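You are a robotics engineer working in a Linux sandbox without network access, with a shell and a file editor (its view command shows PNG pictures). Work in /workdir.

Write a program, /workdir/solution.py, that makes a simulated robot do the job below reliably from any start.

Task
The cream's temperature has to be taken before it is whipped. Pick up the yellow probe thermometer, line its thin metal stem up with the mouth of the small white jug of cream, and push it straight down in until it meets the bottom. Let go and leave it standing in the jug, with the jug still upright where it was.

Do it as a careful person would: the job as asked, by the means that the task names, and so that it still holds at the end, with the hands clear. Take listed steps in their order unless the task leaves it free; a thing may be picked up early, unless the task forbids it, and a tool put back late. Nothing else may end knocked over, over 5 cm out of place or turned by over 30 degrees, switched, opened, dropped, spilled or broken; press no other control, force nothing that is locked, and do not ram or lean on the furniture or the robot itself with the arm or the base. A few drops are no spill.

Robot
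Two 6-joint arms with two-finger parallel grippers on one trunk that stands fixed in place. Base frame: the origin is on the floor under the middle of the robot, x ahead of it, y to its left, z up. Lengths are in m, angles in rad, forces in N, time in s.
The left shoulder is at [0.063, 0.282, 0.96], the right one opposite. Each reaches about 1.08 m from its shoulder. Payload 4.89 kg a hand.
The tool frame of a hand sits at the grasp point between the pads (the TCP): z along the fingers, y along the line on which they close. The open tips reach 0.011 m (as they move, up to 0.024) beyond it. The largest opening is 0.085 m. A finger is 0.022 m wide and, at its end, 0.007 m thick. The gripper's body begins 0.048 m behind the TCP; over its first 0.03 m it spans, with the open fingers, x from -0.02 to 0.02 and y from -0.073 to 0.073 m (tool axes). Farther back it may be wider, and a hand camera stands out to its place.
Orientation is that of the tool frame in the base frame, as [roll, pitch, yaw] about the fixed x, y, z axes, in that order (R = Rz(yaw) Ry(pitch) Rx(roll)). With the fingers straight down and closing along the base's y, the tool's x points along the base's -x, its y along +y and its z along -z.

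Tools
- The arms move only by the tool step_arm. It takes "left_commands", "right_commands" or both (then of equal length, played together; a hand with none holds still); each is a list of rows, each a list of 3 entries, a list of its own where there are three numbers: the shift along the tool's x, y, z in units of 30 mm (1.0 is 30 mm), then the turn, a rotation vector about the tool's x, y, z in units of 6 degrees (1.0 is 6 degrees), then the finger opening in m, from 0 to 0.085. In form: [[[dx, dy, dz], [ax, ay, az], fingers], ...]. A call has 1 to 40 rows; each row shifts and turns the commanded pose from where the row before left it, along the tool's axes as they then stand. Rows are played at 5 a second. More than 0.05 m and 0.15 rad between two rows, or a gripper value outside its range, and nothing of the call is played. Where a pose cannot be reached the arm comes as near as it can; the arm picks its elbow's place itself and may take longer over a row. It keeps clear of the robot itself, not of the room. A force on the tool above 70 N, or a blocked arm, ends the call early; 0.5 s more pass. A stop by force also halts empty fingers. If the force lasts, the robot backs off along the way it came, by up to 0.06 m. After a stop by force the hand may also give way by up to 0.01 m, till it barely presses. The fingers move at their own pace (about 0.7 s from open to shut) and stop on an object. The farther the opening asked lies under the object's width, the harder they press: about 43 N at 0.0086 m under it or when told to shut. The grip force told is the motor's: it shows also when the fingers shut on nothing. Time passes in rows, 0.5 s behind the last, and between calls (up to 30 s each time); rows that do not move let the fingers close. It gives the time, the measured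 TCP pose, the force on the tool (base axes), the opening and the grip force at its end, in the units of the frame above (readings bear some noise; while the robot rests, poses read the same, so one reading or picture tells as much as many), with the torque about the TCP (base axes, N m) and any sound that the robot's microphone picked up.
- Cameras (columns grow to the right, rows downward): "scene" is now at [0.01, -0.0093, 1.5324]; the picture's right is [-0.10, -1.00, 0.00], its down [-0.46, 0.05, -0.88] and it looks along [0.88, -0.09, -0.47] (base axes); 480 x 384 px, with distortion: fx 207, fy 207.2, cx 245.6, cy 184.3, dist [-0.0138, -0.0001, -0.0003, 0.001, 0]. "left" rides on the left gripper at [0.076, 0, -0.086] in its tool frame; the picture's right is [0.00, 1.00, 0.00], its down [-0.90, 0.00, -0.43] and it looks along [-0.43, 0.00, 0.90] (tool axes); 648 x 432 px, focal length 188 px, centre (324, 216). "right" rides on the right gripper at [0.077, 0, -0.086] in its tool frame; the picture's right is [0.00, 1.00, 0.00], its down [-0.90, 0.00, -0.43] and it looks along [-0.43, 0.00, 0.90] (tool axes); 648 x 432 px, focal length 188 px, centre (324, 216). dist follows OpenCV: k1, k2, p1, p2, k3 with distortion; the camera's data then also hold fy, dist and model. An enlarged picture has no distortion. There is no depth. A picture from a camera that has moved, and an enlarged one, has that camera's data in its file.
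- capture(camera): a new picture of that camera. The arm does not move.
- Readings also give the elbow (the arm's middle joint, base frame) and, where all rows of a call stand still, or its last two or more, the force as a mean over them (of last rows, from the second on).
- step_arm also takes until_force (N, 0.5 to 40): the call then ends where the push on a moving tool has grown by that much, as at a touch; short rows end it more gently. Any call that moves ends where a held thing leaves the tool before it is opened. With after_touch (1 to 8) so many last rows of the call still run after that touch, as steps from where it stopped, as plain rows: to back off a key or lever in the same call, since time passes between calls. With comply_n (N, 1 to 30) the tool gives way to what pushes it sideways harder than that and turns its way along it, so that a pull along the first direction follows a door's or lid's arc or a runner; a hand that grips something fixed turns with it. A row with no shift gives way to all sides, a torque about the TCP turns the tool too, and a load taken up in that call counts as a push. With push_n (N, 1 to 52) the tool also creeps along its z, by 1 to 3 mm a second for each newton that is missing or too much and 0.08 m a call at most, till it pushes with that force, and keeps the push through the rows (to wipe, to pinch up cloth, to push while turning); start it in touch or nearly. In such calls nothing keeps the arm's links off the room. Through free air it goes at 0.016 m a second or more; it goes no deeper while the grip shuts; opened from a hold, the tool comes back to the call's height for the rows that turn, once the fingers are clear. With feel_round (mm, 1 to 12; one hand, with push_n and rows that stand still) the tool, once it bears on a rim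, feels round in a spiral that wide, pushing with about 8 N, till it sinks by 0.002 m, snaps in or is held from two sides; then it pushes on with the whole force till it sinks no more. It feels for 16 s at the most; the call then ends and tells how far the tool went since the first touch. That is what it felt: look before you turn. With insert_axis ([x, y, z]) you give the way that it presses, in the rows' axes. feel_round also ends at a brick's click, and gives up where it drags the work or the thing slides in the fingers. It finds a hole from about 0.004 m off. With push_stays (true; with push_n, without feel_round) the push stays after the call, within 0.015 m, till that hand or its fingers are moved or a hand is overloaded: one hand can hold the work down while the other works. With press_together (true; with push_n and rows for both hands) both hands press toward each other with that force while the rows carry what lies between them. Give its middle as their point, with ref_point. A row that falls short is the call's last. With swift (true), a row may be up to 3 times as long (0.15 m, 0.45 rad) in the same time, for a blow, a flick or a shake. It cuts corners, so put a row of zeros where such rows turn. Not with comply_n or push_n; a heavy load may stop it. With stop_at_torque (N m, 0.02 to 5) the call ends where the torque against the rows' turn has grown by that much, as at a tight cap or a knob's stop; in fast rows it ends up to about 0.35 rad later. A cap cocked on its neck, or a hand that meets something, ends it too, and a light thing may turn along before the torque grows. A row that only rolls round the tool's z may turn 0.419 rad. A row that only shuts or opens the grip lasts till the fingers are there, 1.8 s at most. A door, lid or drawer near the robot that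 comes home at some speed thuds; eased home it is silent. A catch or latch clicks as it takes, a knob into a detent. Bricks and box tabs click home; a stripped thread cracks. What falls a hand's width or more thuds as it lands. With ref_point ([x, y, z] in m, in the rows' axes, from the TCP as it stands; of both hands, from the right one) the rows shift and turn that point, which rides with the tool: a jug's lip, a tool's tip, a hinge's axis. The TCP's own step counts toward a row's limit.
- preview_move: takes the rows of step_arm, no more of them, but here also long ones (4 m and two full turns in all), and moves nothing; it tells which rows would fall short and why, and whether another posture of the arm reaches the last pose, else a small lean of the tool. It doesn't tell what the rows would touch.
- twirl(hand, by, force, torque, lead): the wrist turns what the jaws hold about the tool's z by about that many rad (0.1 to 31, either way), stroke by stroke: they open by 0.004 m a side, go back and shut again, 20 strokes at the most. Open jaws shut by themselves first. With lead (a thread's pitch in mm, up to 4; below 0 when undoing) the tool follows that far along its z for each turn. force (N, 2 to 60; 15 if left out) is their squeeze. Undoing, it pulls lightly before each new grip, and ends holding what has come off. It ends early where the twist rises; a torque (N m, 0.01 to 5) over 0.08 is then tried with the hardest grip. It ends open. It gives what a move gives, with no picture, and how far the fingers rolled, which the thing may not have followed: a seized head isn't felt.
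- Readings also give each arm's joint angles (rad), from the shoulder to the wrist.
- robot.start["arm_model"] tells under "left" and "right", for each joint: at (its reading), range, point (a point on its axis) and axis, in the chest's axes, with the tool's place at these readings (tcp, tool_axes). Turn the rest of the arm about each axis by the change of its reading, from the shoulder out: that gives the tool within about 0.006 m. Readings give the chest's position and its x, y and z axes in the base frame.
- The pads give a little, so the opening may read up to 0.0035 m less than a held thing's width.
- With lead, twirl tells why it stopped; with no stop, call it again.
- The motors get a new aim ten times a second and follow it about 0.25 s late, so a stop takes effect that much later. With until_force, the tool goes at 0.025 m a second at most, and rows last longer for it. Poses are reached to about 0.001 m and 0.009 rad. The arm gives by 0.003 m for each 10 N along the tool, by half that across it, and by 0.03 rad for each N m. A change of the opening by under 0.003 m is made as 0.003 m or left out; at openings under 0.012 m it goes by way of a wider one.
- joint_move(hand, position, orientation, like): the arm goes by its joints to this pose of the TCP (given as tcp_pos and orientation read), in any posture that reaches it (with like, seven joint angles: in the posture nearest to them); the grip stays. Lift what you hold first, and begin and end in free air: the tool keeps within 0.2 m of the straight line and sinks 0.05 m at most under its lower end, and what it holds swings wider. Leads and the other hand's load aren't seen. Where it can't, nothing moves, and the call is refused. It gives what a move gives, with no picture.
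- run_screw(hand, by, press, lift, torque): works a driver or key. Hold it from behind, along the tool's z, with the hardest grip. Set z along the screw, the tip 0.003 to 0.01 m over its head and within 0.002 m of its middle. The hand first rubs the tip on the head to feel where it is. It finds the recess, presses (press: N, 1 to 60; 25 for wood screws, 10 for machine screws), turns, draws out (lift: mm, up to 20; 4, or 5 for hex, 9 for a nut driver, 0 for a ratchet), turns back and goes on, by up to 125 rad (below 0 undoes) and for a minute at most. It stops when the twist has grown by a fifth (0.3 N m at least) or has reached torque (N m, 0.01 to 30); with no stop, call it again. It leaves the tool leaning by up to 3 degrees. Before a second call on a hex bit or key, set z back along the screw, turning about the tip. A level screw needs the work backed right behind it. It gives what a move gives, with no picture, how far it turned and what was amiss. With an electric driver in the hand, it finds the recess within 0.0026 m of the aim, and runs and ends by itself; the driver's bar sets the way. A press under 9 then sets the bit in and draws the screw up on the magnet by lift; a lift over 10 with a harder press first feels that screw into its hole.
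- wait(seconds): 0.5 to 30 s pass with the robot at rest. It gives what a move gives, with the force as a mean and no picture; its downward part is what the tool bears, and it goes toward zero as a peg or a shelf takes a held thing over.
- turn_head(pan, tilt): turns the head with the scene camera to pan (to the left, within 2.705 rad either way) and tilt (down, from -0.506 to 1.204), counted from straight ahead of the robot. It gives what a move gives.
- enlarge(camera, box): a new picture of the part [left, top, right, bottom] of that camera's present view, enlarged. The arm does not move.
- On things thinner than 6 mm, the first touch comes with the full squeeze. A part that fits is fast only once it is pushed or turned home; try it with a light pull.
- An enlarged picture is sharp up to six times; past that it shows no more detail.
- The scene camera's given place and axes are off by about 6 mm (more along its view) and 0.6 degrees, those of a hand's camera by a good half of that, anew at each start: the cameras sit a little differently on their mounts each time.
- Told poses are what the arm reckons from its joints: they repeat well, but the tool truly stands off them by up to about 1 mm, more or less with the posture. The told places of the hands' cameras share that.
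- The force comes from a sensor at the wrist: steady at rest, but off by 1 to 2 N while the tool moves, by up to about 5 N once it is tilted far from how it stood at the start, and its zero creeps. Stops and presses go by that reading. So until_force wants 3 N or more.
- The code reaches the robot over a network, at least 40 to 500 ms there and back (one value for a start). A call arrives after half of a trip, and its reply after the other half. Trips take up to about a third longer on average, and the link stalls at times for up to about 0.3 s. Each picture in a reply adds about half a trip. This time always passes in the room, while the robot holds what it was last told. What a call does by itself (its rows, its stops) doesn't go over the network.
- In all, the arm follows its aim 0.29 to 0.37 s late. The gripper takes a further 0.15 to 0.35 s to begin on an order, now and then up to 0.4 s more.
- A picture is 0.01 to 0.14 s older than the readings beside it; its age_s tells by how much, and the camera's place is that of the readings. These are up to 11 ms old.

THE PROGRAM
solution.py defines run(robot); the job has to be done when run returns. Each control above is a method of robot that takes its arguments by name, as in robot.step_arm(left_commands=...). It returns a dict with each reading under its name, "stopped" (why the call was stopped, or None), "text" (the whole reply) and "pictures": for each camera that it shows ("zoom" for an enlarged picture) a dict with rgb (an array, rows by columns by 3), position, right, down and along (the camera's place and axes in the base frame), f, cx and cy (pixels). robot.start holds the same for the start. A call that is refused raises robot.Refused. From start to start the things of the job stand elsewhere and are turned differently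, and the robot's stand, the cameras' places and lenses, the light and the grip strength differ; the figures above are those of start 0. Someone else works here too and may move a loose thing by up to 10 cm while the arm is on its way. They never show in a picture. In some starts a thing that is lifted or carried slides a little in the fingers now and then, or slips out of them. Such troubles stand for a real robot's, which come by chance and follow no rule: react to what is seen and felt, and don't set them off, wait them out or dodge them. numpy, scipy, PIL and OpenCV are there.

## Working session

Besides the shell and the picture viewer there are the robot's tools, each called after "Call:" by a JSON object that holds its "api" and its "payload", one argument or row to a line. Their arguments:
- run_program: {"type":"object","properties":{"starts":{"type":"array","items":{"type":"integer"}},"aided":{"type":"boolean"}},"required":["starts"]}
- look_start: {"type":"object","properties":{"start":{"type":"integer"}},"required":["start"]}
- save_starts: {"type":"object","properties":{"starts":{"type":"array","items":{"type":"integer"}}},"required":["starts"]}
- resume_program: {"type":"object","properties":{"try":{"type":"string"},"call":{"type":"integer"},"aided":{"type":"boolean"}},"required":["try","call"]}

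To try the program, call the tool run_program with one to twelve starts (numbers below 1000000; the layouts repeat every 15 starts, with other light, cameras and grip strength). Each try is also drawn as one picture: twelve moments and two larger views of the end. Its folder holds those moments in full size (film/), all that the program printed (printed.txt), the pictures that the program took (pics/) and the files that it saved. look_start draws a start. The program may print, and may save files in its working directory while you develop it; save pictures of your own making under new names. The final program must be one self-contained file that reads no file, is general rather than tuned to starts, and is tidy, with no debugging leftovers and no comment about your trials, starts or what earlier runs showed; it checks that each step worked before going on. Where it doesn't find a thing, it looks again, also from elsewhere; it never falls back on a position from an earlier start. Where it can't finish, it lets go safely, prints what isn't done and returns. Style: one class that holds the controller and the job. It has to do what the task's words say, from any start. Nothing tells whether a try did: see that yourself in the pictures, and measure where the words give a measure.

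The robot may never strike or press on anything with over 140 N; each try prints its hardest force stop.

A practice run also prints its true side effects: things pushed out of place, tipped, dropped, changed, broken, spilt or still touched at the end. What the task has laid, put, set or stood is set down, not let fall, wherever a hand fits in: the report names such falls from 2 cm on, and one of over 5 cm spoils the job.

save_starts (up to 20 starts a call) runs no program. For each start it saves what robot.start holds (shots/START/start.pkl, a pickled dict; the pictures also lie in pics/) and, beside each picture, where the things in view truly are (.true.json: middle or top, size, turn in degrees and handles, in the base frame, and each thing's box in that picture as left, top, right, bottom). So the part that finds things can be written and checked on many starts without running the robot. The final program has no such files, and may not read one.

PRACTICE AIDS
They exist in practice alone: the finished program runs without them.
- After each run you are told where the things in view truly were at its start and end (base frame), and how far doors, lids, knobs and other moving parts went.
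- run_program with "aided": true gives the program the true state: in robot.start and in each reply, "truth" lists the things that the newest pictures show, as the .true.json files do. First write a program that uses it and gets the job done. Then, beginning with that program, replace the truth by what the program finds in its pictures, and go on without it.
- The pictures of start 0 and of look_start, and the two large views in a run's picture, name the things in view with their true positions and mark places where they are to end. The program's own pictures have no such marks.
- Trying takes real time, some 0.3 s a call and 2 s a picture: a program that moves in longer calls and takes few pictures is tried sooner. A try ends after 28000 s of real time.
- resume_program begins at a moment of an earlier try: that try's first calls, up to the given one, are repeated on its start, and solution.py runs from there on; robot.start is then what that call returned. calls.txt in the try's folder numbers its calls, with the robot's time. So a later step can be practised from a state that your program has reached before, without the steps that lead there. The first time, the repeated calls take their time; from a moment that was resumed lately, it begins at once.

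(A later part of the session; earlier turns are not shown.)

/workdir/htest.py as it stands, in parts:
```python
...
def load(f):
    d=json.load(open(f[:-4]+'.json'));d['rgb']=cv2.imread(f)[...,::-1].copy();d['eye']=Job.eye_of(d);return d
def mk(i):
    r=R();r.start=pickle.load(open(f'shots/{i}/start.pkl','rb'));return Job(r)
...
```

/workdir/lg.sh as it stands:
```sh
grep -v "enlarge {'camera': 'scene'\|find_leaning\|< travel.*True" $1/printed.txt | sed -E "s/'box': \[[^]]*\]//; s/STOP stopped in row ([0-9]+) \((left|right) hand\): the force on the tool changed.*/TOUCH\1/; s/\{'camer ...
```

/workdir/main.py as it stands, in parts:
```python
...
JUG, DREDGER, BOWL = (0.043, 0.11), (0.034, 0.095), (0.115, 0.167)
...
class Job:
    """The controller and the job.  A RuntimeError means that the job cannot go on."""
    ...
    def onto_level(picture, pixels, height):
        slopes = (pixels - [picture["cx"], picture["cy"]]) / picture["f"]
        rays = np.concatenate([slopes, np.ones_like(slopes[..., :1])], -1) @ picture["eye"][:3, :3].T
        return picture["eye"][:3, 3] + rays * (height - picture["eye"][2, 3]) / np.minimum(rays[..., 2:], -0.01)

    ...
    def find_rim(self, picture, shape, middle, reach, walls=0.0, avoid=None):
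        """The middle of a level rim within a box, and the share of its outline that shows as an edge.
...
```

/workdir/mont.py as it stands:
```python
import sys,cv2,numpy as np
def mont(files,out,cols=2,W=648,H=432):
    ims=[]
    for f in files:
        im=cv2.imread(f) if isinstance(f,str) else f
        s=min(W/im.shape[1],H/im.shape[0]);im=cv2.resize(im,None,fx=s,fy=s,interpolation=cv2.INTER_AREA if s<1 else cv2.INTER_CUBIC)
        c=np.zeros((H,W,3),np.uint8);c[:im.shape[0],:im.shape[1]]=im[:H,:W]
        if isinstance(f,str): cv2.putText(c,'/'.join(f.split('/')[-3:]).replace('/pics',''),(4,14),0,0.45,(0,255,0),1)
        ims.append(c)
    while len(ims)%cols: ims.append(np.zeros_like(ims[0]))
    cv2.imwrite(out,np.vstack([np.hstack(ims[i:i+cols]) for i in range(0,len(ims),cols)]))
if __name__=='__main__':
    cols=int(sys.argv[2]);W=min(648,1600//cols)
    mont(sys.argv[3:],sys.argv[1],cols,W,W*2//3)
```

```bash
cd /workdir && sh lg.sh runs/020_start1 170 | grep -v "find_rim\|capture\|stem_sign" | sed 's/ ; JUG.*//' | sed -n 8,110p
```

```text
  #9 t=14.9 left 22 rows -> [0.7996 0.1467 1.124 ] F[ 0.2  0.  -0.1] op 0.0853 
  #10 enlarge left TH [0.902, 0.005, 0.882] yaw 175.0 tilt 0 ft [0.87, 0.894]
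< measure_jug  = None (1.3s) 
> measure_probe ()
  #11 t=18.9 left 9 rows -> [0.9246 0.0225 1.0241] F[0.  0.1 0.2] op 0.0853 
  #12 enlarge left TH [0.902, 0.005, 0.882] yaw 175.0 tilt 0 ft [0.87, 0.894]
  < find_lying  = (P[0.9684 -0.0033 0.8820|x -0.995 0.100 0.000|z 0.00 0.00 1.00], 0.9468)  
< measure_probe  = None  
< plan_grasp  = (right, P[0.0104 0.0000 0.0243|x -0.866 -0.000 -0.500|z 0.50 -0.00 -0.87], False)  
> pick_up (right, P[0.0104 0.0000 0.0243|x -0.866 -0.000 -0.500|z 0.50 -0.00 -0.87])
  #13 t=26.7 left 30 rows -> [0.3783 0.4291 1.1976] F[0.4 0.1 0.2] op 0.0853 
  #14 t=35.2 right 37 rows -> [0.9117 0.0032 0.9585] F[ 0.1  0.1 -1. ] op 0.0551 
  #15 enlarge right TH [0.921, 0.061, 0.882] yaw 178.0 tilt 0 ft [0.87, 0.894]
  < find_lying  = (P[0.9877 0.0610 0.8820|x -0.999 0.054 0.000|z 0.00 0.00 1.00], 0.9757)  
< pick_up  = False (0.8s) 
> survey ()
  #16 t=43.9 right 36 rows -> [ 0.381  -0.4313  1.2013] F[ 0.7 -0.4  0. ] op 0.0853 
  < find_lying  = (P[0.9791 0.0576 0.8820|x -1.000 0.030 0.000|z 0.00 0.00 1.00], 0.9634)  
< survey  = pic (2.2s) 
> measure_probe ()
  #22 t=54.1 left 30 rows -> [0.9471 0.0737 1.0223] F[0.1 0.1 0.1] op 0.0853 
  #23 enlarge left TH [0.921, 0.061, 0.882] yaw 178.0 tilt 0 ft [0.87, 0.894]
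  < find_lying  = (P[0.9876 0.0556 0.8820|x -0.999 0.049 0.000|z 0.00 0.00 1.00], 0.9427)  
< measure_probe  = None  
< plan_grasp  = (left, P[-0.0104 -0.0000 0.0123|x -0.866 -0.000 -0.500|z 0.50 -0.00 -0.87], False)  
> pick_up (left, P[-0.0104 -0.0000 0.0123|x -0.866 -0.000 -0.500|z 0.50 -0.00 -0.87])
  #24 t=62.8 left 34 rows -> [0.9564 0.0578 0.9588] F[ 0.  -0.3  0.1] op 0.0551 
  #25 enlarge left TH [0.921, 0.061, 0.882] yaw 178.0 tilt 0 ft [0.87, 0.894]
  < find_lying  = (P[0.9913 0.0577 0.8820|x -0.999 0.038 0.000|z 0.00 0.00 1.00], 0.9626)  
  #26 t=64.2 left 1 rows -> [0.9635 0.0588 0.95  ] F[-0.6 -0.4 -0.1] op 0.0551 
  #27 t=67.2 left 10 rows -> [0.9923 0.0575 0.9012] F[-0.2 -0.3 -0.2] op 0.0551 
  #28 t=69.3 left 10 rows -> [0.9932 0.0575 0.8931] F[ 0.  -0.8  1.1] op 0.0551 TOUCH7
  #29 t=70.5 left 2 rows -> [0.9944 0.0576 0.8988] F[ 0.1 -0.3 -0.4] op 0.0551 
  < feel_counter  = True  
  #30 enlarge left TH [0.921, 0.061, 0.882] yaw 178.0 tilt 0 ft [0.87, 0.894]
  < find_lying  = (P[1.0058 0.0573 0.8820|x -0.999 0.040 0.000|z 0.00 0.00 1.00], 0.6565)  
  #31 t=72.5 left 4 rows -> [0.9587 0.059  0.9586] F[ 0.4 -0.5 -0.6] op 0.0551 
< pick_up  = False (0.8s) 
> survey ()
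  #32 t=81.2 left 38 rows -> [0.3797 0.4271 1.2016] F[ 0.6 -0.2  0.5] op 0.0853 
  < find_lying  = (P[0.9793 0.0576 0.8820|x -1.000 0.030 0.000|z 0.00 0.00 1.00], 0.9631)  
< survey  = pic (2.2s) 
> measure_probe ()
  #38 t=91.0 left 28 rows -> [0.9446 0.0701 1.0228] F[-0.8  0.  -0.3] op 0.0853 
  #39 enlarge left TH [0.921, 0.061, 0.882] yaw 178.0 tilt 0 ft [0.87, 0.894]
  < find_lying  = (P[0.9870 0.0565 0.8820|x -0.999 0.047 0.000|z 0.00 0.00 1.00], 0.9428)  
< measure_probe  = None  
< plan_grasp  = (left, P[-0.0104 -0.0000 0.0123|x -0.866 -0.000 -0.500|z 0.50 -0.00 -0.87], False)  
> pick_up (left, P[-0.0104 -0.0000 0.0123|x -0.866 -0.000 -0.500|z 0.50 -0.00 -0.87])
  #40 t=99.8 left 34 rows -> [0.9559 0.0574 0.958 ] F[ 0.4 -0.5  0.5] op 0.0551 
  #41 enlarge left TH [0.921, 0.061, 0.882] yaw 178.0 tilt 0 ft [0.87, 0.894]
  < find_lying  = (P[0.9913 0.0575 0.8820|x -0.999 0.036 0.000|z 0.00 0.00 1.00], 0.9574)  
  #42 t=101.2 left 1 rows -> [0.9634 0.0584 0.9503] F[ 0.  -0.3  0.1] op 0.0551 
  #43 t=104.1 left 10 rows -> [0.9917 0.0579 0.9016] F[ 0.1 -0.7  0.3] op 0.0551 
  #44 t=106.4 left 10 rows -> [0.993  0.057  0.8932] F[-0.1 -0.7  0.8] op 0.0551 TOUCH8
  #45 t=107.6 left 2 rows -> [0.9941 0.0579 0.8984] F[ 0.1 -0.6 -0.7] op 0.0551 
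  < feel_counter  = True  
  #46 enlarge left TH [0.921, 0.061, 0.882] yaw 178.0 tilt 0 ft [0.87, 0.894]
  < find_lying  = (P[1.0051 0.0574 0.8820|x -0.999 0.044 0.000|z 0.00 0.00 1.00], 0.6544)  
  #47 t=109.5 left 4 rows -> [0.959  0.0594 0.959 ] F[ 0.2 -0.2 -0.5] op 0.0551 
< pick_up  = False (0.8s) 
> survey ()
  #48 t=118.4 left 39 rows -> [0.3803 0.4302 1.1994] F[ 0.6 -0.1  0. ] op 0.0853 
< survey  = pic (1.9s) 
> measure_probe ()
  #54 t=126.7 left 22 rows -> [0.7297 0.0416 1.1826] F[0.  0.1 0. ] op 0.0853 
  #55 enlarge left TH [0.921, 0.061, 0.882] yaw 178.0 tilt 0 ft [0.87, 0.894]
  < find_lying  = (P[0.9723 0.0587 0.8820|x -0.999 0.045 0.000|z 0.00 0.00 1.00], 0.9375)  
< measure_probe  = None  
< plan_grasp  = (left, P[-0.0104 -0.0010 0.0164|x -0.866 -0.087 -0.492|z 0.50 -0.15 -0.85], False)  
> pick_up (left, P[-0.0104 -0.0010 0.0164|x -0.866 -0.087 -0.492|z 0.50 -0.15 -0.85])
  #56 t=135.0 left 32 rows -> [0.9385 0.043  0.9613] F[ 0.2 -0.7  0.2] op 0.0551 
  #57 enlarge left TH [0.921, 0.061, 0.882] yaw 178.0 tilt 0 ft [0.87, 0.894]
  < find_lying  = (P[0.9920 0.0590 0.8820|x -0.999 0.034 0.000|z 0.00 0.00 1.00], 0.9183)  
  #58 t=136.7 left 2 rows -> [0.9629 0.046  0.9521] F[-0.5 -0.8  0.9] op 0.0551 
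  #59 t=139.7 left 10 rows -> [0.9902 0.0546 0.9051] F[-0.1 -0.7  0.3] op 0.0551 
  #60 t=141.8 left 11 rows -> [0.9919 0.0551 0.8977] F[ 0.  -0.1  1.3] op 0.0551 TOUCH7
  #61 t=142.8 left 1 rows -> [0.9923 0.0554 0.9013] F[ 0.6 -0.5  0.4] op 0.0551 
  < feel_counter  = True  
  #62 enlarge left TH [0.921, 0.061, 0.882] yaw 178.0 tilt 0 ft [0.87, 0.894]
  < find_lying  = (P[0.9860 0.0587 0.8820|x -0.999 0.039 0.000|z 0.00 0.00 1.00], 0.7450)  
  #63 t=144.8 left 4 rows -> [0.958  0.0449 0.9607] F[-0.1 -0.7 -0.2] op 0.0551 
< pick_up  = False (0.7s) 
> survey ()
  #64 t=153.4 left 38 rows -> [0.3798 0.4274 1.2034] F[ 0.4 -0.4 -0.2] op 0.0853 
  < find_lying  = (P[0.9789 0.0576 0.8820|x -1.000 0.029 0.000|z 0.00 0.00 1.00], 0.9655)  
< survey  = pic (2.1s) 
> measure_probe ()
  #70 t=163.1 left 28 rows -> [0.9462 0.0708 1.0246] F[-0.1  0.1  0.3] op 0.0853 
  #71 enlarge left TH [0.921, 0.061, 0.882] yaw 178.0 tilt 0 ft [0.87, 0.894]
  < find_lying  = (P[0.9881 0.0556 0.8820|x -0.999 0.047 0.000|z 0.00 0.00 1.00], 0.9437)  
< measure_probe  = None  
< plan_grasp  = (left, P[-0.0104 -0.0000 0.0123|x -0.866 -0.000 -0.500|z 0.50 -0.00 -0.87], False)  
> pick_up (left, P[-0.0104 -0.0000 0.0123|x -0.866 -0.000 -0.500|z 0.50 -0.00 -0.87])
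  #72 t=171.7 left 34 rows -> [0.9559 0.0568 0.9582] F[ 0.5  0.1 -0.1] op 0.0551 
  #73 enlarge left TH [0.921, 0.061, 0.882] yaw 178.0 tilt 0 ft [0.87, 0.894]
  < find_lying  = (P[0.9912 0.0577 0.8820|x -0.999 0.041 0.000|z 0.00 0.00 1.00], 0.9608)  
  #74 t=173.1 left 1 rows -> [0.9645 0.0585 0.9498] F[ 0.1 -1.   0. ] op 0.0551 
  #75 t=176.1 left 10 rows -> [0.9914 0.0578 0.9013] F[-0.2 -1.   0.2] op 0.0551 
  #76 t=178.3 left 10 rows -> [0.9931 0.0578 0.8932] F[ 0.1 -0.4  1.1] op 0.0551 TOUCH8
  #77 t=179.5 left 2 rows -> [0.9942 0.0574 0.8985] F[ 0.5 -0.6 -1. ] op 0.0551 
  < feel_counter  = True  
  #78 enlarge left TH [0.921, 0.061, 0.882] yaw 178.0 tilt 0 ft [0.87, 0.894]
```

```bash
cd /workdir && sh lg.sh runs/020_start12 170 | grep -v "find_rim\|capture\|stem_sign" | sed 's/ ; JUG.*//' | sed -n 8,75p
```

```text
  #9 t=16.9 left 24 rows -> [0.8636 0.1561 1.1276] F[-0.1 -0.3  0. ] op 0.0851 
  #10 enlarge left TH [0.851, -0.276, 0.882] yaw 158.0 tilt 0 ft [0.87, 0.894]
< measure_jug  = None (1.3s) 
> measure_probe ()
  #11 t=22.8 left 16 rows -> [ 0.8319 -0.2363  1.0392] F[0.9 0.  0.4] op 0.0851 
  #12 enlarge left TH [0.851, -0.276, 0.882] yaw 158.0 tilt 0 ft [0.87, 0.894]
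  < find_lying  = (P[0.9091 -0.2987 0.8820|x -0.914 0.406 0.000|z 0.00 0.00 1.00], 0.9546)  
< measure_probe  = None  
< plan_grasp  = (right, P[-0.0303 -0.0000 0.0358|x 0.866 0.000 -0.500|z -0.50 0.00 -0.87], False)  
> pick_up (right, P[-0.0303 -0.0000 0.0358|x 0.866 0.000 -0.500|z -0.50 0.00 -0.87])
  #13 t=32.3 left 36 rows -> [0.3829 0.4321 1.1976] F[-0.2 -0.8 -0.2] op 0.0851 
  #14 t=37.9 right 22 rows -> [ 0.8362 -0.2678  0.9574] F[-0.2  0.5  2.5] op 0.0552 
  #15 enlarge right TH [0.934, -0.314, 0.882] yaw 158.0 tilt 0 ft [0.87, 0.894]
  < find_lying  = (P[0.9897 -0.3358 0.8820|x -0.924 0.381 0.000|z 0.00 0.00 1.00], 0.9590)  
< pick_up  = False (0.8s) 
> survey ()
  #16 t=44.5 right 22 rows -> [ 0.379  -0.4295  1.1988] F[ 0.6 -0.1 -0.3] op 0.0851 
  < find_lying  = (P[0.9871 -0.3292 0.8820|x -0.922 0.388 0.000|z 0.00 0.00 1.00], 0.6787)  
< survey  = pic (2.1s) 
> measure_probe ()
  #22 t=54.3 right 22 rows -> [ 0.8776 -0.2402  1.0782] F[0.1 1.  3.8] op 0.0851 
  #23 enlarge right TH [0.934, -0.314, 0.882] yaw 158.0 tilt 0 ft [0.87, 0.894]
  < find_lying  = (P[0.9937 -0.3378 0.8820|x -0.916 0.402 0.000|z 0.00 0.00 1.00], 0.9763)  
< measure_probe  = None  
< plan_grasp  = (right, P[0.0201 -0.0098 0.0570|x -0.574 0.280 -0.770|z 0.82 0.20 -0.54], False)  
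> pick_up (right, P[0.0201 -0.0098 0.0570|x -0.574 0.280 -0.770|z 0.82 0.20 -0.54])
  #24 t=64.5 right 39 rows -> [ 0.9053 -0.2617  0.9363] F[0.5 1.1 4.7] op 0.0552 
  #25 enlarge right TH [0.934, -0.314, 0.882] yaw 158.0 tilt 0 ft [0.87, 0.894]
  < find_lying  = (P[0.9967 -0.3418 0.8820|x -0.925 0.380 0.000|z 0.00 0.00 1.00], 0.9720)  
  #26 t=66.3 right 1 rows -> [ 0.9122 -0.2738  0.9307] F[0.3 1.  4.4] op 0.0552 
  #27 t=69.4 right 10 rows -> [ 0.9438 -0.307   0.9005] F[0.5 1.9 4.3] op 0.0552 
  #28 t=71.4 right 10 rows -> [ 0.9448 -0.308   0.896 ] F[1.2 1.  5. ] op 0.0552 TOUCH6
  #29 t=72.8 right 2 rows -> [ 0.9468 -0.3098  0.8988] F[0.6 1.3 4.5] op 0.0552 
  < feel_counter  = True  
  #30 enlarge right TH [0.934, -0.314, 0.882] yaw 158.0 tilt 0 ft [0.87, 0.894]
  < find_lying  = (P[1.0193 -0.3260 0.8820|x 0.997 0.081 0.000|z 0.00 0.00 1.00], 0.6447)  
  #31 t=75.2 right 4 rows -> [ 0.9056 -0.2673  0.936 ] F[0.6 1.4 4.1] op 0.0552 
< pick_up  = False (0.7s) 
> survey ()
  #32 t=83.2 right 34 rows -> [ 0.382  -0.4311  1.202 ] F[-0.1 -0.2 -0.3] op 0.0851 
  < find_lying  = (P[0.9867 -0.3290 0.8820|x -0.922 0.388 0.000|z 0.00 0.00 1.00], 0.6815)  
< survey  = pic (1.9s) 
> measure_probe ()
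  #38 t=92.7 right 21 rows -> [ 0.8766 -0.2388  1.0804] F[0.6 0.8 3.6] op 0.0851 
  #39 enlarge right TH [0.934, -0.314, 0.882] yaw 158.0 tilt 0 ft [0.87, 0.894]
  < find_lying  = (P[0.9941 -0.3383 0.8820|x -0.915 0.403 0.000|z 0.00 0.00 1.00], 0.9741)  
< measure_probe  = None  
< plan_grasp  = (right, P[0.0201 -0.0098 0.0570|x -0.574 0.280 -0.770|z 0.82 0.20 -0.54], False)  
> pick_up (right, P[0.0201 -0.0098 0.0570|x -0.574 0.280 -0.770|z 0.82 0.20 -0.54])
  #40 t=102.8 right 39 rows -> [ 0.905  -0.2616  0.9359] F[0.9 1.2 4.9] op 0.0552 
  #41 enlarge right TH [0.934, -0.314, 0.882] yaw 158.0 tilt 0 ft [0.87, 0.894]
  < find_lying  = (P[0.9968 -0.3418 0.8820|x -0.924 0.381 0.000|z 0.00 0.00 1.00], 0.9675)  
  #42 t=104.6 right 1 rows -> [ 0.9123 -0.2732  0.9311] F[0.1 1.4 4.6] op 0.0552 
  #43 t=107.8 right 10 rows -> [ 0.9438 -0.3068  0.8999] F[1.2 1.2 4.3] op 0.0552 
  #44 t=109.8 right 10 rows -> [ 0.9452 -0.3076  0.8962] F[1.4 0.5 5.5] op 0.0552 TOUCH6
  #45 t=111.2 right 2 rows -> [ 0.9466 -0.3101  0.8986] F[1.  0.8 4.4] op 0.0552 
  < feel_counter  = True  
  #46 enlarge right TH [0.934, -0.314, 0.882] yaw 158.0 tilt 0 ft [0.87, 0.894]
  < find_lying  = (P[1.0181 -0.3270 0.8820|x 0.997 0.071 0.000|z 0.00 0.00 1.00], 0.6559)  
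  #47 t=113.7 right 4 rows -> [ 0.9056 -0.2671  0.9356] F[0.6 0.6 4.2] op 0.0552 
< pick_up  = False (0.8s) 
> survey ()
  #48 t=121.9 right 34 rows -> [ 0.3796 -0.4283  1.1986] F[ 0.  -0.2  0.5] op 0.0851 
  < find_lying  = (P[0.9828 -0.3300 0.8820|x -0.928 0.372 0.000|z 0.00 0.00 1.00], 0.9673)  
< survey  = pic (2.0s) 
> measure_probe ()
  #54 t=135.1 left 39 rows -> [ 0.8766 -0.2446  1.0068] F[ 0.2 -0.4  1.2] op 0.0851 
  #55 enlarge left TH [0.934, -0.314, 0.882] yaw 158.0 tilt 0 ft [0.87, 0.894]
```

```bash
cd /workdir && grep -n "find_leaning" runs/020_start1/printed.txt | grep -v "0.0000)" | cut -c1-150; ls runs/020_start1/pics runs/020_start12/pics | grep png | tr '\n' ' '
```

```text
13:  < find_leaning  = (P[0.7556 0.0174 1.0386|x 0.144 0.525 -0.839|z 0.48 -0.78 -0.40], 0.1322)  
29:  < find_leaning  = (P[0.8722 0.0713 1.0386|x -0.540 -0.068 -0.839|z 0.43 -0.88 -0.21], 0.0004)  
55:  < find_leaning  = (P[0.7968 0.0355 1.0386|x -0.439 0.323 -0.839|z -0.13 -0.95 -0.30], 0.3968)  
63:  < find_leaning  = (P[0.8843 0.1206 1.0386|x -0.538 -0.083 -0.839|z 0.71 -0.59 -0.39], 0.0002)  
96:  < find_leaning  = (P[0.7913 0.0373 1.0386|x -0.471 0.273 -0.839|z -0.10 -0.96 -0.26], 0.4238)  
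104:  < find_leaning  = (P[0.8719 0.1191 1.0386|x -0.540 -0.073 -0.839|z -0.19 0.98 0.04], 0.0001)  
137:  < find_leaning  = (P[0.7276 0.0427 1.0386|x 0.526 0.140 -0.839|z -0.84 0.22 -0.49], 0.7394)  
143:  < find_leaning  = (P[0.8307 0.0713 1.0386|x -0.236 0.491 -0.839|z -0.42 -0.83 -0.36], 0.1903)  
176:  < find_leaning  = (P[0.7219 0.0471 1.0386|x 0.492 0.233 -0.839|z 0.86 -0.31 0.42], 0.5862)  
184:  < find_leaning  = (P[0.8686 0.1203 1.0386|x -0.540 -0.073 -0.839|z 0.68 -0.62 -0.39], 0.0001)  
217:  < find_leaning  = (P[0.7825 0.0379 1.0386|x -0.521 0.160 -0.839|z -0.65 -0.72 0.26], 0.3873)  
225:  < find_leaning  = (P[0.8713 0.1197 1.0386|x -0.540 -0.074 -0.839|z 0.80 0.25 -0.54], 0.0001)  
258:  < find_leaning  = (P[0.7912 0.0338 1.0386|x -0.360 0.408 -0.839|z -0.17 -0.91 -0.37], 0.3724)  
266:  < find_leaning  = (P[0.8689 0.1204 1.0386|x -0.540 -0.071 -0.839|z 0.70 -0.59 -0.40], 0.0001)  
299:  < find_leaning  = (P[0.7283 0.0484 1.0386|x 0.482 0.253 -0.839|z 0.17 0.91 0.37], 0.5554)  
307:  < find_leaning  = (P[0.8725 0.1191 1.0386|x -0.540 -0.074 -0.839|z 0.75 -0.49 -0.44], 0.0001)  
340:  < find_leaning  = (P[0.7467 0.0414 1.0386|x 0.528 0.135 -0.839|z -0.84 0.21 -0.50], 0.6795)  
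348:  < find_leaning  = (P[0.8720 0.1193 1.0386|x -0.539 -0.078 -0.839|z 0.77 -0.45 -0.45], 0.0001)  
381:  < find_leaning  = (P[0.7364 0.0422 1.0386|x 0.524 0.147 -0.839|z -0.12 -0.96 -0.25], 0.7152)  
387:  < find_leaning  = (P[0.8291 0.0730 1.0386|x -0.221 0.498 -0.839|z -0.44 -0.82 -0.37], 0.1872)  
000_left.png 000_right.png 000_scene.png 005_scene.png 006_zoom.png 007_zoom.png 008_zoom.png 009_zoom.png 012_zoom.png 014_zoom.png 019_zoom.png 022_scene.png 023_zoom.png 024_zoom.png 025_zoom.png 026_zoom.png 029_zoom.png 032_zoom.png 038_zoom.png 042_scene.png 043_zoom.png 044_zoom.png 045_zoom.png 046_zoom.png 049_zoom.png 052_zoom.png 058_zoom.png 062_scene.png 063_zoom.png 064_zoom.png 065_zoom.png 066_zoom.png 069_zoom.png 072_zoom.png 078_zoom.png 082_scene.png 083_zoom.png 084_zoom.png 085_zoom.png 086_zoom.png 089_zoom.png 092_zoom.png 097_zoom.png 101_scene.png 102_zoom.png 103_zoom.png 104_zoom.png 105_zoom.png 107_zoom.png 110_zoom.png 116_zoom.png 120_scene.png 121_zoom.png 122_zoom.png 123_zoom.png 124_zoom.png 126_zoom.png 129_zoom.png 134_zoom.png 138_scene.png 139_zoom.png 140_zoom.png 141_zoom.png 142_zoom.png 144_zoom.png 147_zoom.png 152_zoom.png 156_scene.png 157_zoom.png 158_zoom.png 159_zoom.png 160_zoom.png 162_zoom.png 165_zoom.png 170_zoom.png 174_scene.png 175_zoom.png 176_zoom.png 177_zoom.png 178_zoom.png 180_zoom.png 182_zoom.png 188_zoom.png 190_zoom.png 191_zoom.png 193_zoom.png 194_zoom.png 198_zoom.png 199_zoom.png 201_zoom.png 202_zoom.png 000_left.png 000_right.png 000_scene.png 005_scene.png 006_zoom.png 007_zoom.png 008_zoom.png 009_zoom.png 012_zoom.png 015_zoom.png 020_zoom.png 023_scene.png 024_zoom.png 025_zoom.png 026_zoom.png 027_zoom.png 030_zoom.png 033_zoom.png 039_zoom.png 043_scene.png 044_zoom.png 045_zoom.png 046_zoom.png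 047_zoom.png 050_zoom.png 053_zoom.png 059_zoom.png 063_scene.png 064_zoom.png 065_zoom.png 066_zoom.png 067_zoom.png 070_zoom.png 
```

```bash
cd /workdir && P=runs/020_start1/pics; Q=runs/020_start12/pics; python3 mont.py m.png 3 $P/032_zoom.png $P/038_zoom.png $P/064_zoom.png $Q/033_zoom.png $Q/039_zoom.png $Q/070_zoom.png $Q/026_zoom.png $Q/030_zoom.png $P/190_zoom.png
```

```text
(no output)
```

View /workdir/m.png

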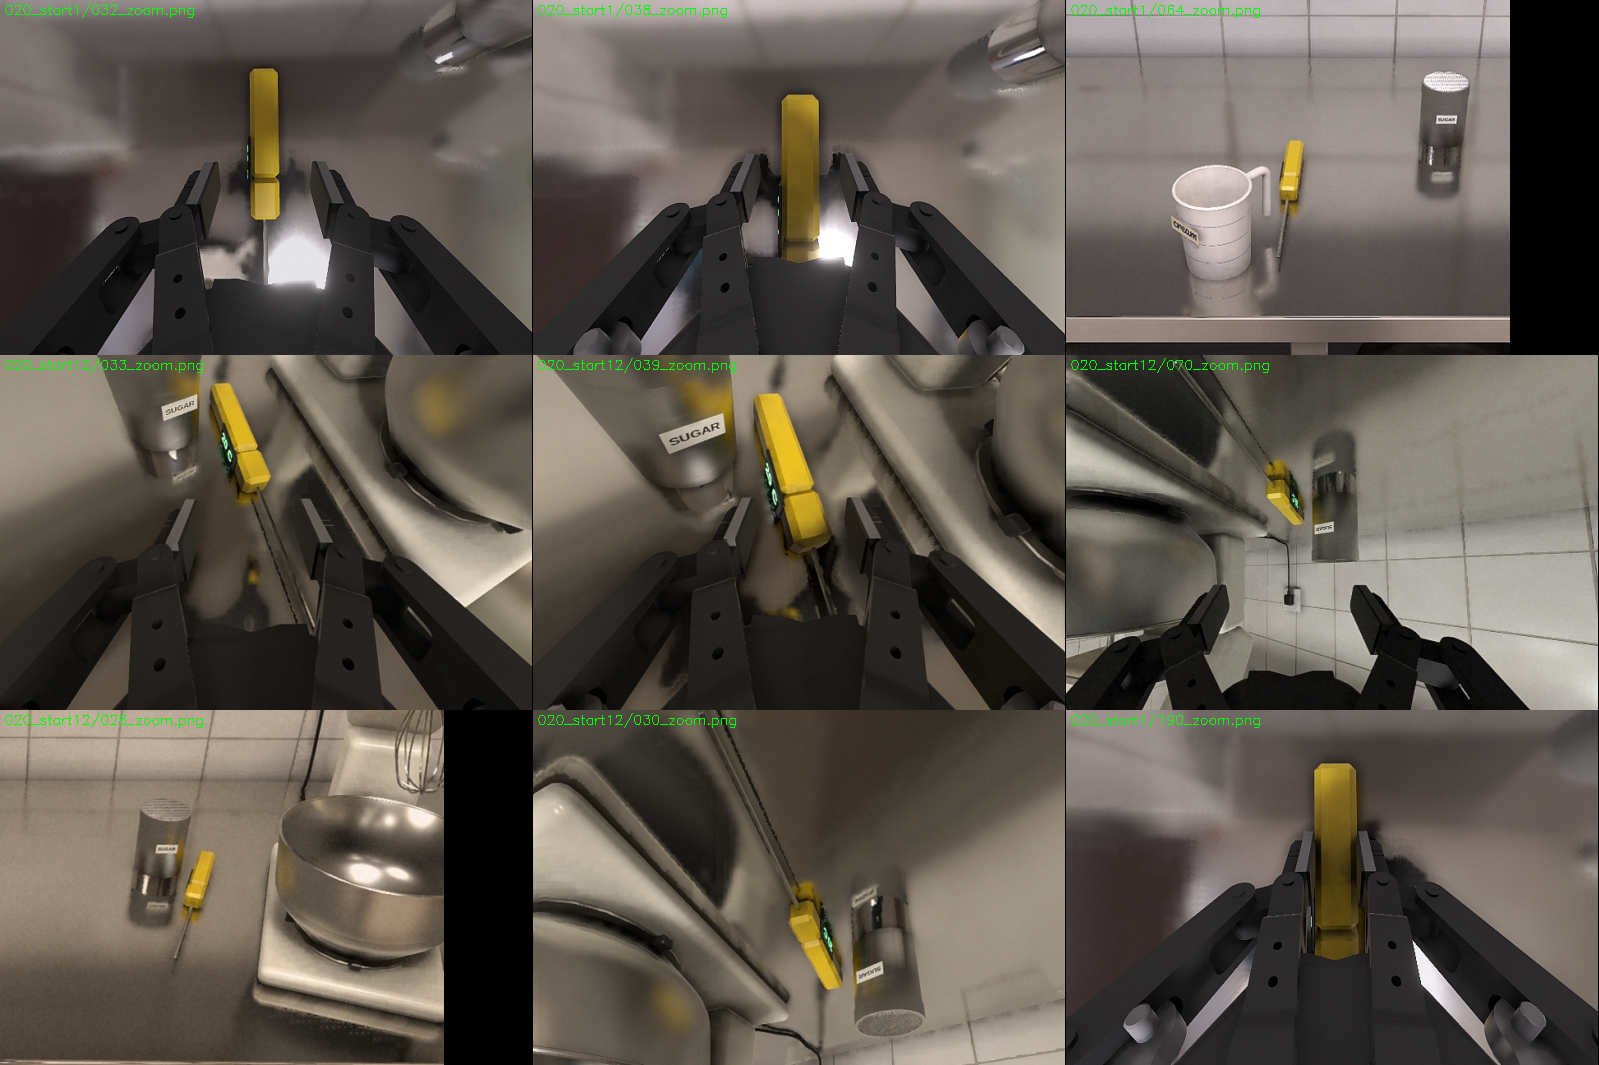

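```bash
cd /workdir && for s in 0 10 4 5; do echo == $s; sh lg.sh runs/020_start$s 190 | grep -v "capture\|stem_sign\|find_lying" | sed 's/ ; JUG.*//' | grep "seen_grip\|learn\|> \(pick\|line\|push\|lay\|rest\)\|TH.*tilt [1-9]\|STOP\|< pick" | awk '{k=$0; sub(/#[0-9]+ /,"",k); if(k!=p) print; p=k}'; done; python3 - <<'EOF'
from htest import *
p=load('runs/020_start12/pics/026_zoom.png');print(p['rgb'].shape)
cv2.imwrite('m.png',np.hstack([cv2.resize(cv2.imread('runs/020_start12/pics/%s_zoom.png'%n),None,fx=1.6,fy=1.6) for n in ('026','027')]))
EOF
```

```text
== 0
> pick_up (right, P[0.0120 -0.0000 0.0155|x 0.996 -0.000 0.087|z 0.09 0.00 -1.00])
< pick_up  = False  
> pick_up (right, P[-0.0350 -0.0000 0.0135|x 1.000 0.000 0.000|z 0.00 0.00 -1.00])
  < seen_grip  = P[-0.0255 -0.0030 0.0071|x 1.000 0.000 0.027|z 0.03 -0.00 -1.00]  
  < learn_grip  = True  grip P[-0.0341 -0.0000 0.0139|x 1.000 -0.000 0.000|z 0.00 -0.00 -1.00]
  < seen_grip  = P[-0.0426 -0.0000 0.0161|x 0.999 -0.000 -0.041|z -0.04 -0.00 -1.00]  
< pick_up  = True (1.2s) 
> lay_down (((0.4776, left, P[0.0120 -0.0000 0.0155|x 0.996 -0.000 0.087|z 0.09 0.00 -1.00]), (0.8338, left, P[0.0117 -0.0000 0.0181|x 0.978 -0.000 0.208|z 0.21 0.00 -0.98]), (0.4567, left, 
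  #38 enlarge right TH [0.801, -0.123, 0.951] yaw -104.0 tilt 2 ft [0.934, 0.969]
  #39 enlarge right TH [0.801, -0.122, 0.951] yaw -104.0 tilt 2 ft [0.934, 0.969]
  < seen_grip  = P[-0.0427 0.0000 0.0161|x 0.999 -0.000 -0.041|z -0.04 -0.00 -1.00]  
  #41 enlarge right TH [0.801, -0.124, 0.902] yaw -105.0 tilt 2 ft [0.885, 0.919]
  < seen_grip  = P[-0.0426 0.0000 0.0160|x 0.999 -0.000 -0.041|z -0.04 -0.00 -1.00]  
> pick_up (left, P[0.0092 -0.0000 0.0274|x 0.766 -0.000 0.643|z 0.64 0.00 -0.77])
  < seen_grip  = P[-0.0013 0.0029 0.0363|x 0.825 0.000 0.566|z 0.57 0.00 -0.82]  
  < learn_grip  = True  grip P[0.0124 -0.0000 0.0304|x 0.767 0.000 0.641|z 0.64 0.00 -0.77]
  < seen_grip  = P[0.0124 0.0000 0.0304|x 0.767 -0.000 0.641|z 0.64 0.00 -0.77]  
< pick_up  = True (1.6s) 
> line_up ()
  #73 enlarge left TH [0.703, 0.275, 1.145] yaw -112.0 tilt 90 ft [1.015, 1.275]
  #74 enlarge left TH [0.703, 0.275, 1.144] yaw -112.0 tilt 90 ft [1.014, 1.275]
  < seen_grip  = P[0.0127 0.0001 0.0306|x 0.753 -0.000 0.658|z 0.66 0.00 -0.75]  
  #77 enlarge left TH [0.703, 0.274, 1.146] yaw 176.0 tilt 89 ft [1.016, 1.277]
  #78 enlarge left TH [0.703, 0.274, 1.147] yaw 177.0 tilt 89 ft [1.016, 1.277]
  < seen_grip  = P[0.0128 0.0001 0.0306|x 0.751 -0.000 0.660|z 0.66 0.00 -0.75]  
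> push_in ()
  #82 enlarge left TH [0.703, 0.274, 1.004] yaw 173.0 tilt 89 ft [0.874, 1.134]
  #83 enlarge left TH [0.703, 0.274, 1.004] yaw 172.0 tilt 89 ft [0.874, 1.134]
  < seen_grip  = P[0.0107 0.0002 0.0309|x 0.776 0.000 0.630|z 0.63 0.00 -0.78]  
  #84 enlarge left TH [0.703, 0.274, 1.004] yaw 172.0 tilt 89 ft [0.874, 1.134]
> rest_on_rim (2.7489)
== 10
> pick_up (left, P[0.0113 -0.0000 0.0210|x 0.940 -0.000 0.342|z 0.34 0.00 -0.94])
  < seen_grip  = P[0.0105 0.0016 0.0213|x 0.948 0.000 0.317|z 0.32 0.00 -0.95]  
  < learn_grip  = True  grip P[0.0111 0.0000 0.0191|x 0.940 0.000 0.342|z 0.34 0.00 -0.94]
  < seen_grip  = P[0.0111 -0.0000 0.0190|x 0.940 0.000 0.341|z 0.34 0.00 -0.94]  
< pick_up  = True (1.3s) 
> line_up ()
  #30 enlarge left TH [0.87, 0.073, 1.136] yaw -14.0 tilt 91 ft [1.006, 1.266]
  #31 enlarge left TH [0.87, 0.072, 1.136] yaw -13.0 tilt 91 ft [1.006, 1.266]
  < seen_grip  = P[0.0111 -0.0000 0.0193|x 0.939 -0.000 0.345|z 0.34 0.00 -0.94]  
> push_in ()
  #35 enlarge left TH [0.87, 0.073, 1.004] yaw -11.0 tilt 91 ft [0.874, 1.134]
  #36 enlarge left TH [0.87, 0.073, 1.004] yaw -12.0 tilt 91 ft [0.874, 1.134]
  < seen_grip  = P[0.0110 -0.0001 0.0193|x 0.939 -0.000 0.344|z 0.34 0.00 -0.94]  
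  #37 enlarge left TH [0.87, 0.073, 1.004] yaw -12.0 tilt 91 ft [0.874, 1.134]
> rest_on_rim (2.2253)
== 4
> pick_up (left, P[0.0317 0.0000 0.0028|x 0.906 0.000 -0.423|z -0.42 0.00 -0.91])
  < seen_grip  = P[0.0300 0.0009 0.0001|x 0.904 -0.000 -0.428|z -0.43 -0.00 -0.90]  
  < learn_grip  = True  grip P[0.0285 0.0000 0.0043|x 0.906 0.000 -0.422|z -0.42 -0.00 -0.91]
  #25 t=52.5 left 6 rows -> [ 0.8865 -0.0473  0.9481] F[-0.3 -1.1  0.1] op 0.0000 STOP stopped in row 5 (left hand): the held thing left the tool; the commanded pose is now the 
< pick_up  = False (1.2s) 
> pick_up (left, P[0.0317 0.0000 0.0028|x 0.906 0.000 -0.423|z -0.42 0.00 -0.91])
  < seen_grip  = P[0.0280 0.0003 0.0009|x 0.903 -0.000 -0.430|z -0.43 -0.01 -0.90]  
  < learn_grip  = True  grip P[0.0296 0.0000 0.0039|x 0.905 0.000 -0.426|z -0.43 -0.01 -0.90]
  < seen_grip  = P[0.0331 0.0000 0.0020|x 0.906 0.000 -0.423|z -0.42 -0.01 -0.91]  
< pick_up  = True (1.5s) 
> lay_down (((0.4776, left, P[0.0120 -0.0000 0.0155|x 0.996 -0.000 0.087|z 0.09 0.00 -1.00]), (0.8338, left, P[0.0117 -0.0000 0.0181|x 0.978 -0.000 0.208|z 0.21 0.00 -0.98]), (0.4567, left, 
  < seen_grip  = P[0.0299 0.0001 0.0049|x 0.896 -0.000 -0.444|z -0.44 -0.01 -0.90]  
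  #53 enlarge left TH [0.82, 0.061, 0.902] yaw 60.0 tilt 1 ft [0.887, 0.916]
  < seen_grip  = P[0.0299 0.0001 0.0049|x 0.895 -0.000 -0.445|z -0.45 -0.01 -0.90]  
> pick_up (left, P[0.0113 -0.0000 0.0210|x 0.940 -0.000 0.342|z 0.34 0.00 -0.94])
  < seen_grip  = P[0.0107 0.0008 0.0194|x 0.951 0.000 0.308|z 0.31 0.00 -0.95]  
  < learn_grip  = True  grip P[0.0113 -0.0000 0.0213|x 0.938 -0.000 0.346|z 0.35 0.00 -0.94]
  #79 t=146.0 left 6 rows -> [ 0.7787 -0.0137  0.9571] F[-0.4  0.8  0.2] op 0.0000 STOP stopped in row 6 (left hand): the held thing left the tool; the commanded pose is now the 
< pick_up  = False (0.9s) 
> pick_up (right, P[0.0113 -0.0000 0.0210|x 0.940 -0.000 0.342|z 0.34 0.00 -0.94])
  < seen_grip  = P[0.0108 0.0008 0.0267|x 0.952 -0.000 0.306|z 0.31 -0.00 -0.95]  
  < learn_grip  = True  grip P[0.0118 -0.0000 0.0202|x 0.941 0.000 0.337|z 0.34 -0.00 -0.94]
  < seen_grip  = P[0.0118 0.0000 0.0202|x 0.941 0.000 0.337|z 0.34 -0.00 -0.94]  
< pick_up  = True (1.1s) 
> line_up ()
  #104 enlarge right TH [0.798, 0.293, 1.138] yaw 8.0 tilt 90 ft [1.007, 1.268]
  #105 enlarge right TH [0.798, 0.293, 1.137] yaw 11.0 tilt 90 ft [1.007, 1.268]
  < seen_grip  = P[0.0119 0.0000 0.0204|x 0.937 0.000 0.350|z 0.35 -0.00 -0.94]  
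> push_in ()
  #109 enlarge right TH [0.798, 0.293, 1.004] yaw 27.0 tilt 90 ft [0.874, 1.134]
  < seen_grip  = P[0.0091 0.0001 0.0209|x 0.947 -0.000 0.322|z 0.32 -0.00 -0.95]  
  #111 enlarge right TH [0.798, 0.293, 1.004] yaw 28.0 tilt 90 ft [0.874, 1.134]
> rest_on_rim (3.7961)
== 5
> pick_up (left, P[-0.0303 0.0000 0.0008|x 0.866 -0.000 0.500|z 0.50 0.00 -0.87])
< pick_up  = False  
> pick_up (left, P[0.0201 -0.0000 0.0504|x 0.574 -0.000 0.819|z 0.82 0.00 -0.57])
  #31 enlarge left TH [0.905, -0.021, 0.882] yaw -64.0 tilt 1 ft [0.87, 0.894]
  < seen_grip  = P[0.0225 -0.0005 0.0478|x 0.488 -0.001 0.873|z 0.87 0.01 -0.49]  
  < learn_grip  = True  grip P[0.0198 0.0000 0.0538|x 0.573 0.000 0.819|z 0.82 0.01 -0.57]
  #34 enlarge left TH [0.905, -0.021, 0.952] yaw -64.0 tilt 1 ft [0.939, 0.964]
  < seen_grip  = P[0.0195 -0.0000 0.0540|x 0.580 0.000 0.815|z 0.81 0.01 -0.58]  
< pick_up  = True (1.0s) 
> lay_down (((0.4776, left, P[0.0120 -0.0000 0.0155|x 0.996 -0.000 0.087|z 0.09 0.00 -1.00]), (0.8338, left, P[0.0117 -0.0000 0.0181|x 0.978 -0.000 0.208|z 0.21 0.00 -0.98]), (0.4567, left, 
  #37 enlarge left TH [0.913, -0.012, 0.953] yaw -76.0 tilt 1 ft [0.941, 0.966]
  < seen_grip  = P[0.0219 -0.0001 0.0559|x 0.536 -0.000 0.844|z 0.84 0.01 -0.54]  
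  #40 enlarge left TH [0.913, -0.009, 0.904] yaw -76.0 tilt 3 ft [0.886, 0.921]
  #41 enlarge left TH [0.913, -0.01, 0.904] yaw -76.0 tilt 3 ft [0.886, 0.921]
  < seen_grip  = P[0.0217 -0.0001 0.0558|x 0.538 -0.000 0.843|z 0.84 0.01 -0.54]  
> pick_up (left, P[0.0092 -0.0000 0.0274|x 0.766 -0.000 0.643|z 0.64 0.00 -0.77])
  < seen_grip  = P[0.0044 -0.0010 0.0292|x 0.822 0.000 0.569|z 0.57 0.00 -0.82]  
  < learn_grip  = True  grip P[0.0086 -0.0000 0.0284|x 0.765 0.000 0.644|z 0.64 0.00 -0.76]
  < seen_grip  = P[0.0086 0.0000 0.0286|x 0.765 0.000 0.644|z 0.64 0.00 -0.77]  
< pick_up  = True (1.3s) 
> line_up ()
  #72 enlarge left TH [0.741, -0.012, 1.138] yaw -37.0 tilt 90 ft [1.008, 1.268]
  #73 enlarge left TH [0.741, -0.012, 1.138] yaw -38.0 tilt 90 ft [1.008, 1.268]
  < seen_grip  = P[0.0070 -0.0001 0.0289|x 0.776 0.000 0.631|z 0.63 0.00 -0.78]  
> push_in ()
  #77 enlarge left TH [0.741, -0.012, 1.004] yaw -34.0 tilt 90 ft [0.874, 1.134]
  < seen_grip  = P[0.0069 -0.0001 0.0290|x 0.778 0.000 0.629|z 0.63 0.00 -0.78]  
  #79 enlarge left TH [0.741, -0.012, 1.004] yaw -36.0 tilt 90 ft [0.874, 1.134]
> rest_on_rim (1.5708)
(384, 480, 3)
```

View /workdir/m.png

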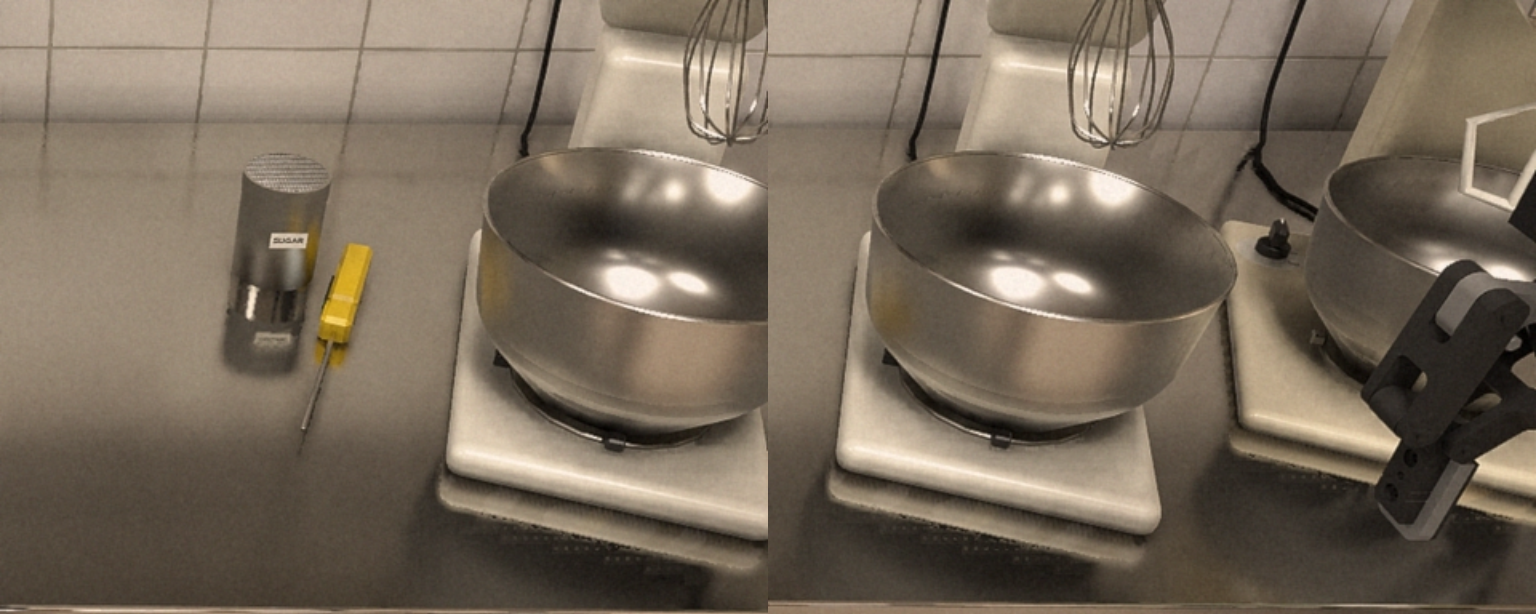

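```bash
cd /workdir && python3 - <<'EOF'
from htest import *
p=load('runs/020_start12/pics/026_zoom.png');q=load('runs/020_start12/pics/027_zoom.png')
j=mk(12)
b=j.find_rim(q,BOWL,np.array([.84,-.49,1.037]),[.05,.05,0])[0];print('bowl',b)
for pic,px,z in ((p,(447,465),.888),(p,(473,232),.895),(q,(1160-768,525),.888),(q,(836-768,462),.888),(q,(1230-768,225),.9),(q,(1240-768,425),.89)):
    print(Job.onto_level(pic,np.array(px)/1.6,z)-b*[1,1,0])
EOF
grep -h "cream whipper\"" shots/*/pics/*.true.json | python3 -c "
import sys,json
for l in sys.stdin:
    for t in json.loads(l)['things']:
        if 'whip' in t['name']: print({k:t[k] for k in t if k in('name','centre','size','yaw','foot_top_z')})
" | sort | uniq | head -40; python3 mont.py m.png 2 runs/020_start12/pics/023_scene.png runs/020_start12/pics/015_zoom.png
```

```text
bowl [ 0.8322 -0.4895  1.037 ]
[-0.0677  0.135   0.888 ]
[0.2326 0.0231 0.895 ]
[-0.1334 -0.0593  0.888 ]
[-0.0688  0.1361  0.888 ]
[ 0.2387 -0.3018  0.9   ]
[-0.0301 -0.1678  0.89  ]
{'name': 'cream whipper head', 'centre': [0.972, -0.54, 1.239]}
{'name': 'cream whipper whisk', 'centre': [0.801, -0.478, 1.192]}
{'name': 'cream whipper whisk', 'centre': [0.851, -0.478, 1.192]}
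{'name': 'cream whipper', 'centre': [0.895, -0.512, 0.987], 'size': [0.21, 0.33, 0.235], 'yaw': -110.0, 'foot_top_z': [0.87, 1.105]}
{'name': 'cream whipper', 'centre': [0.945, -0.512, 0.987], 'size': [0.21, 0.33, 0.235], 'yaw': -110.0, 'foot_top_z': [0.87, 1.105]}
{'name': 'whipper bowl', 'centre': [0.843, -0.493, 0.969], 'size': [0.23, 0.23, 0.135], 'yaw': -90.0, 'foot_top_z': [0.902, 1.037]}
{'name': 'whipper bowl', 'centre': [0.893, -0.493, 0.969], 'size': [0.23, 0.23, 0.135], 'yaw': -90.0, 'foot_top_z': [0.902, 1.037]}
```

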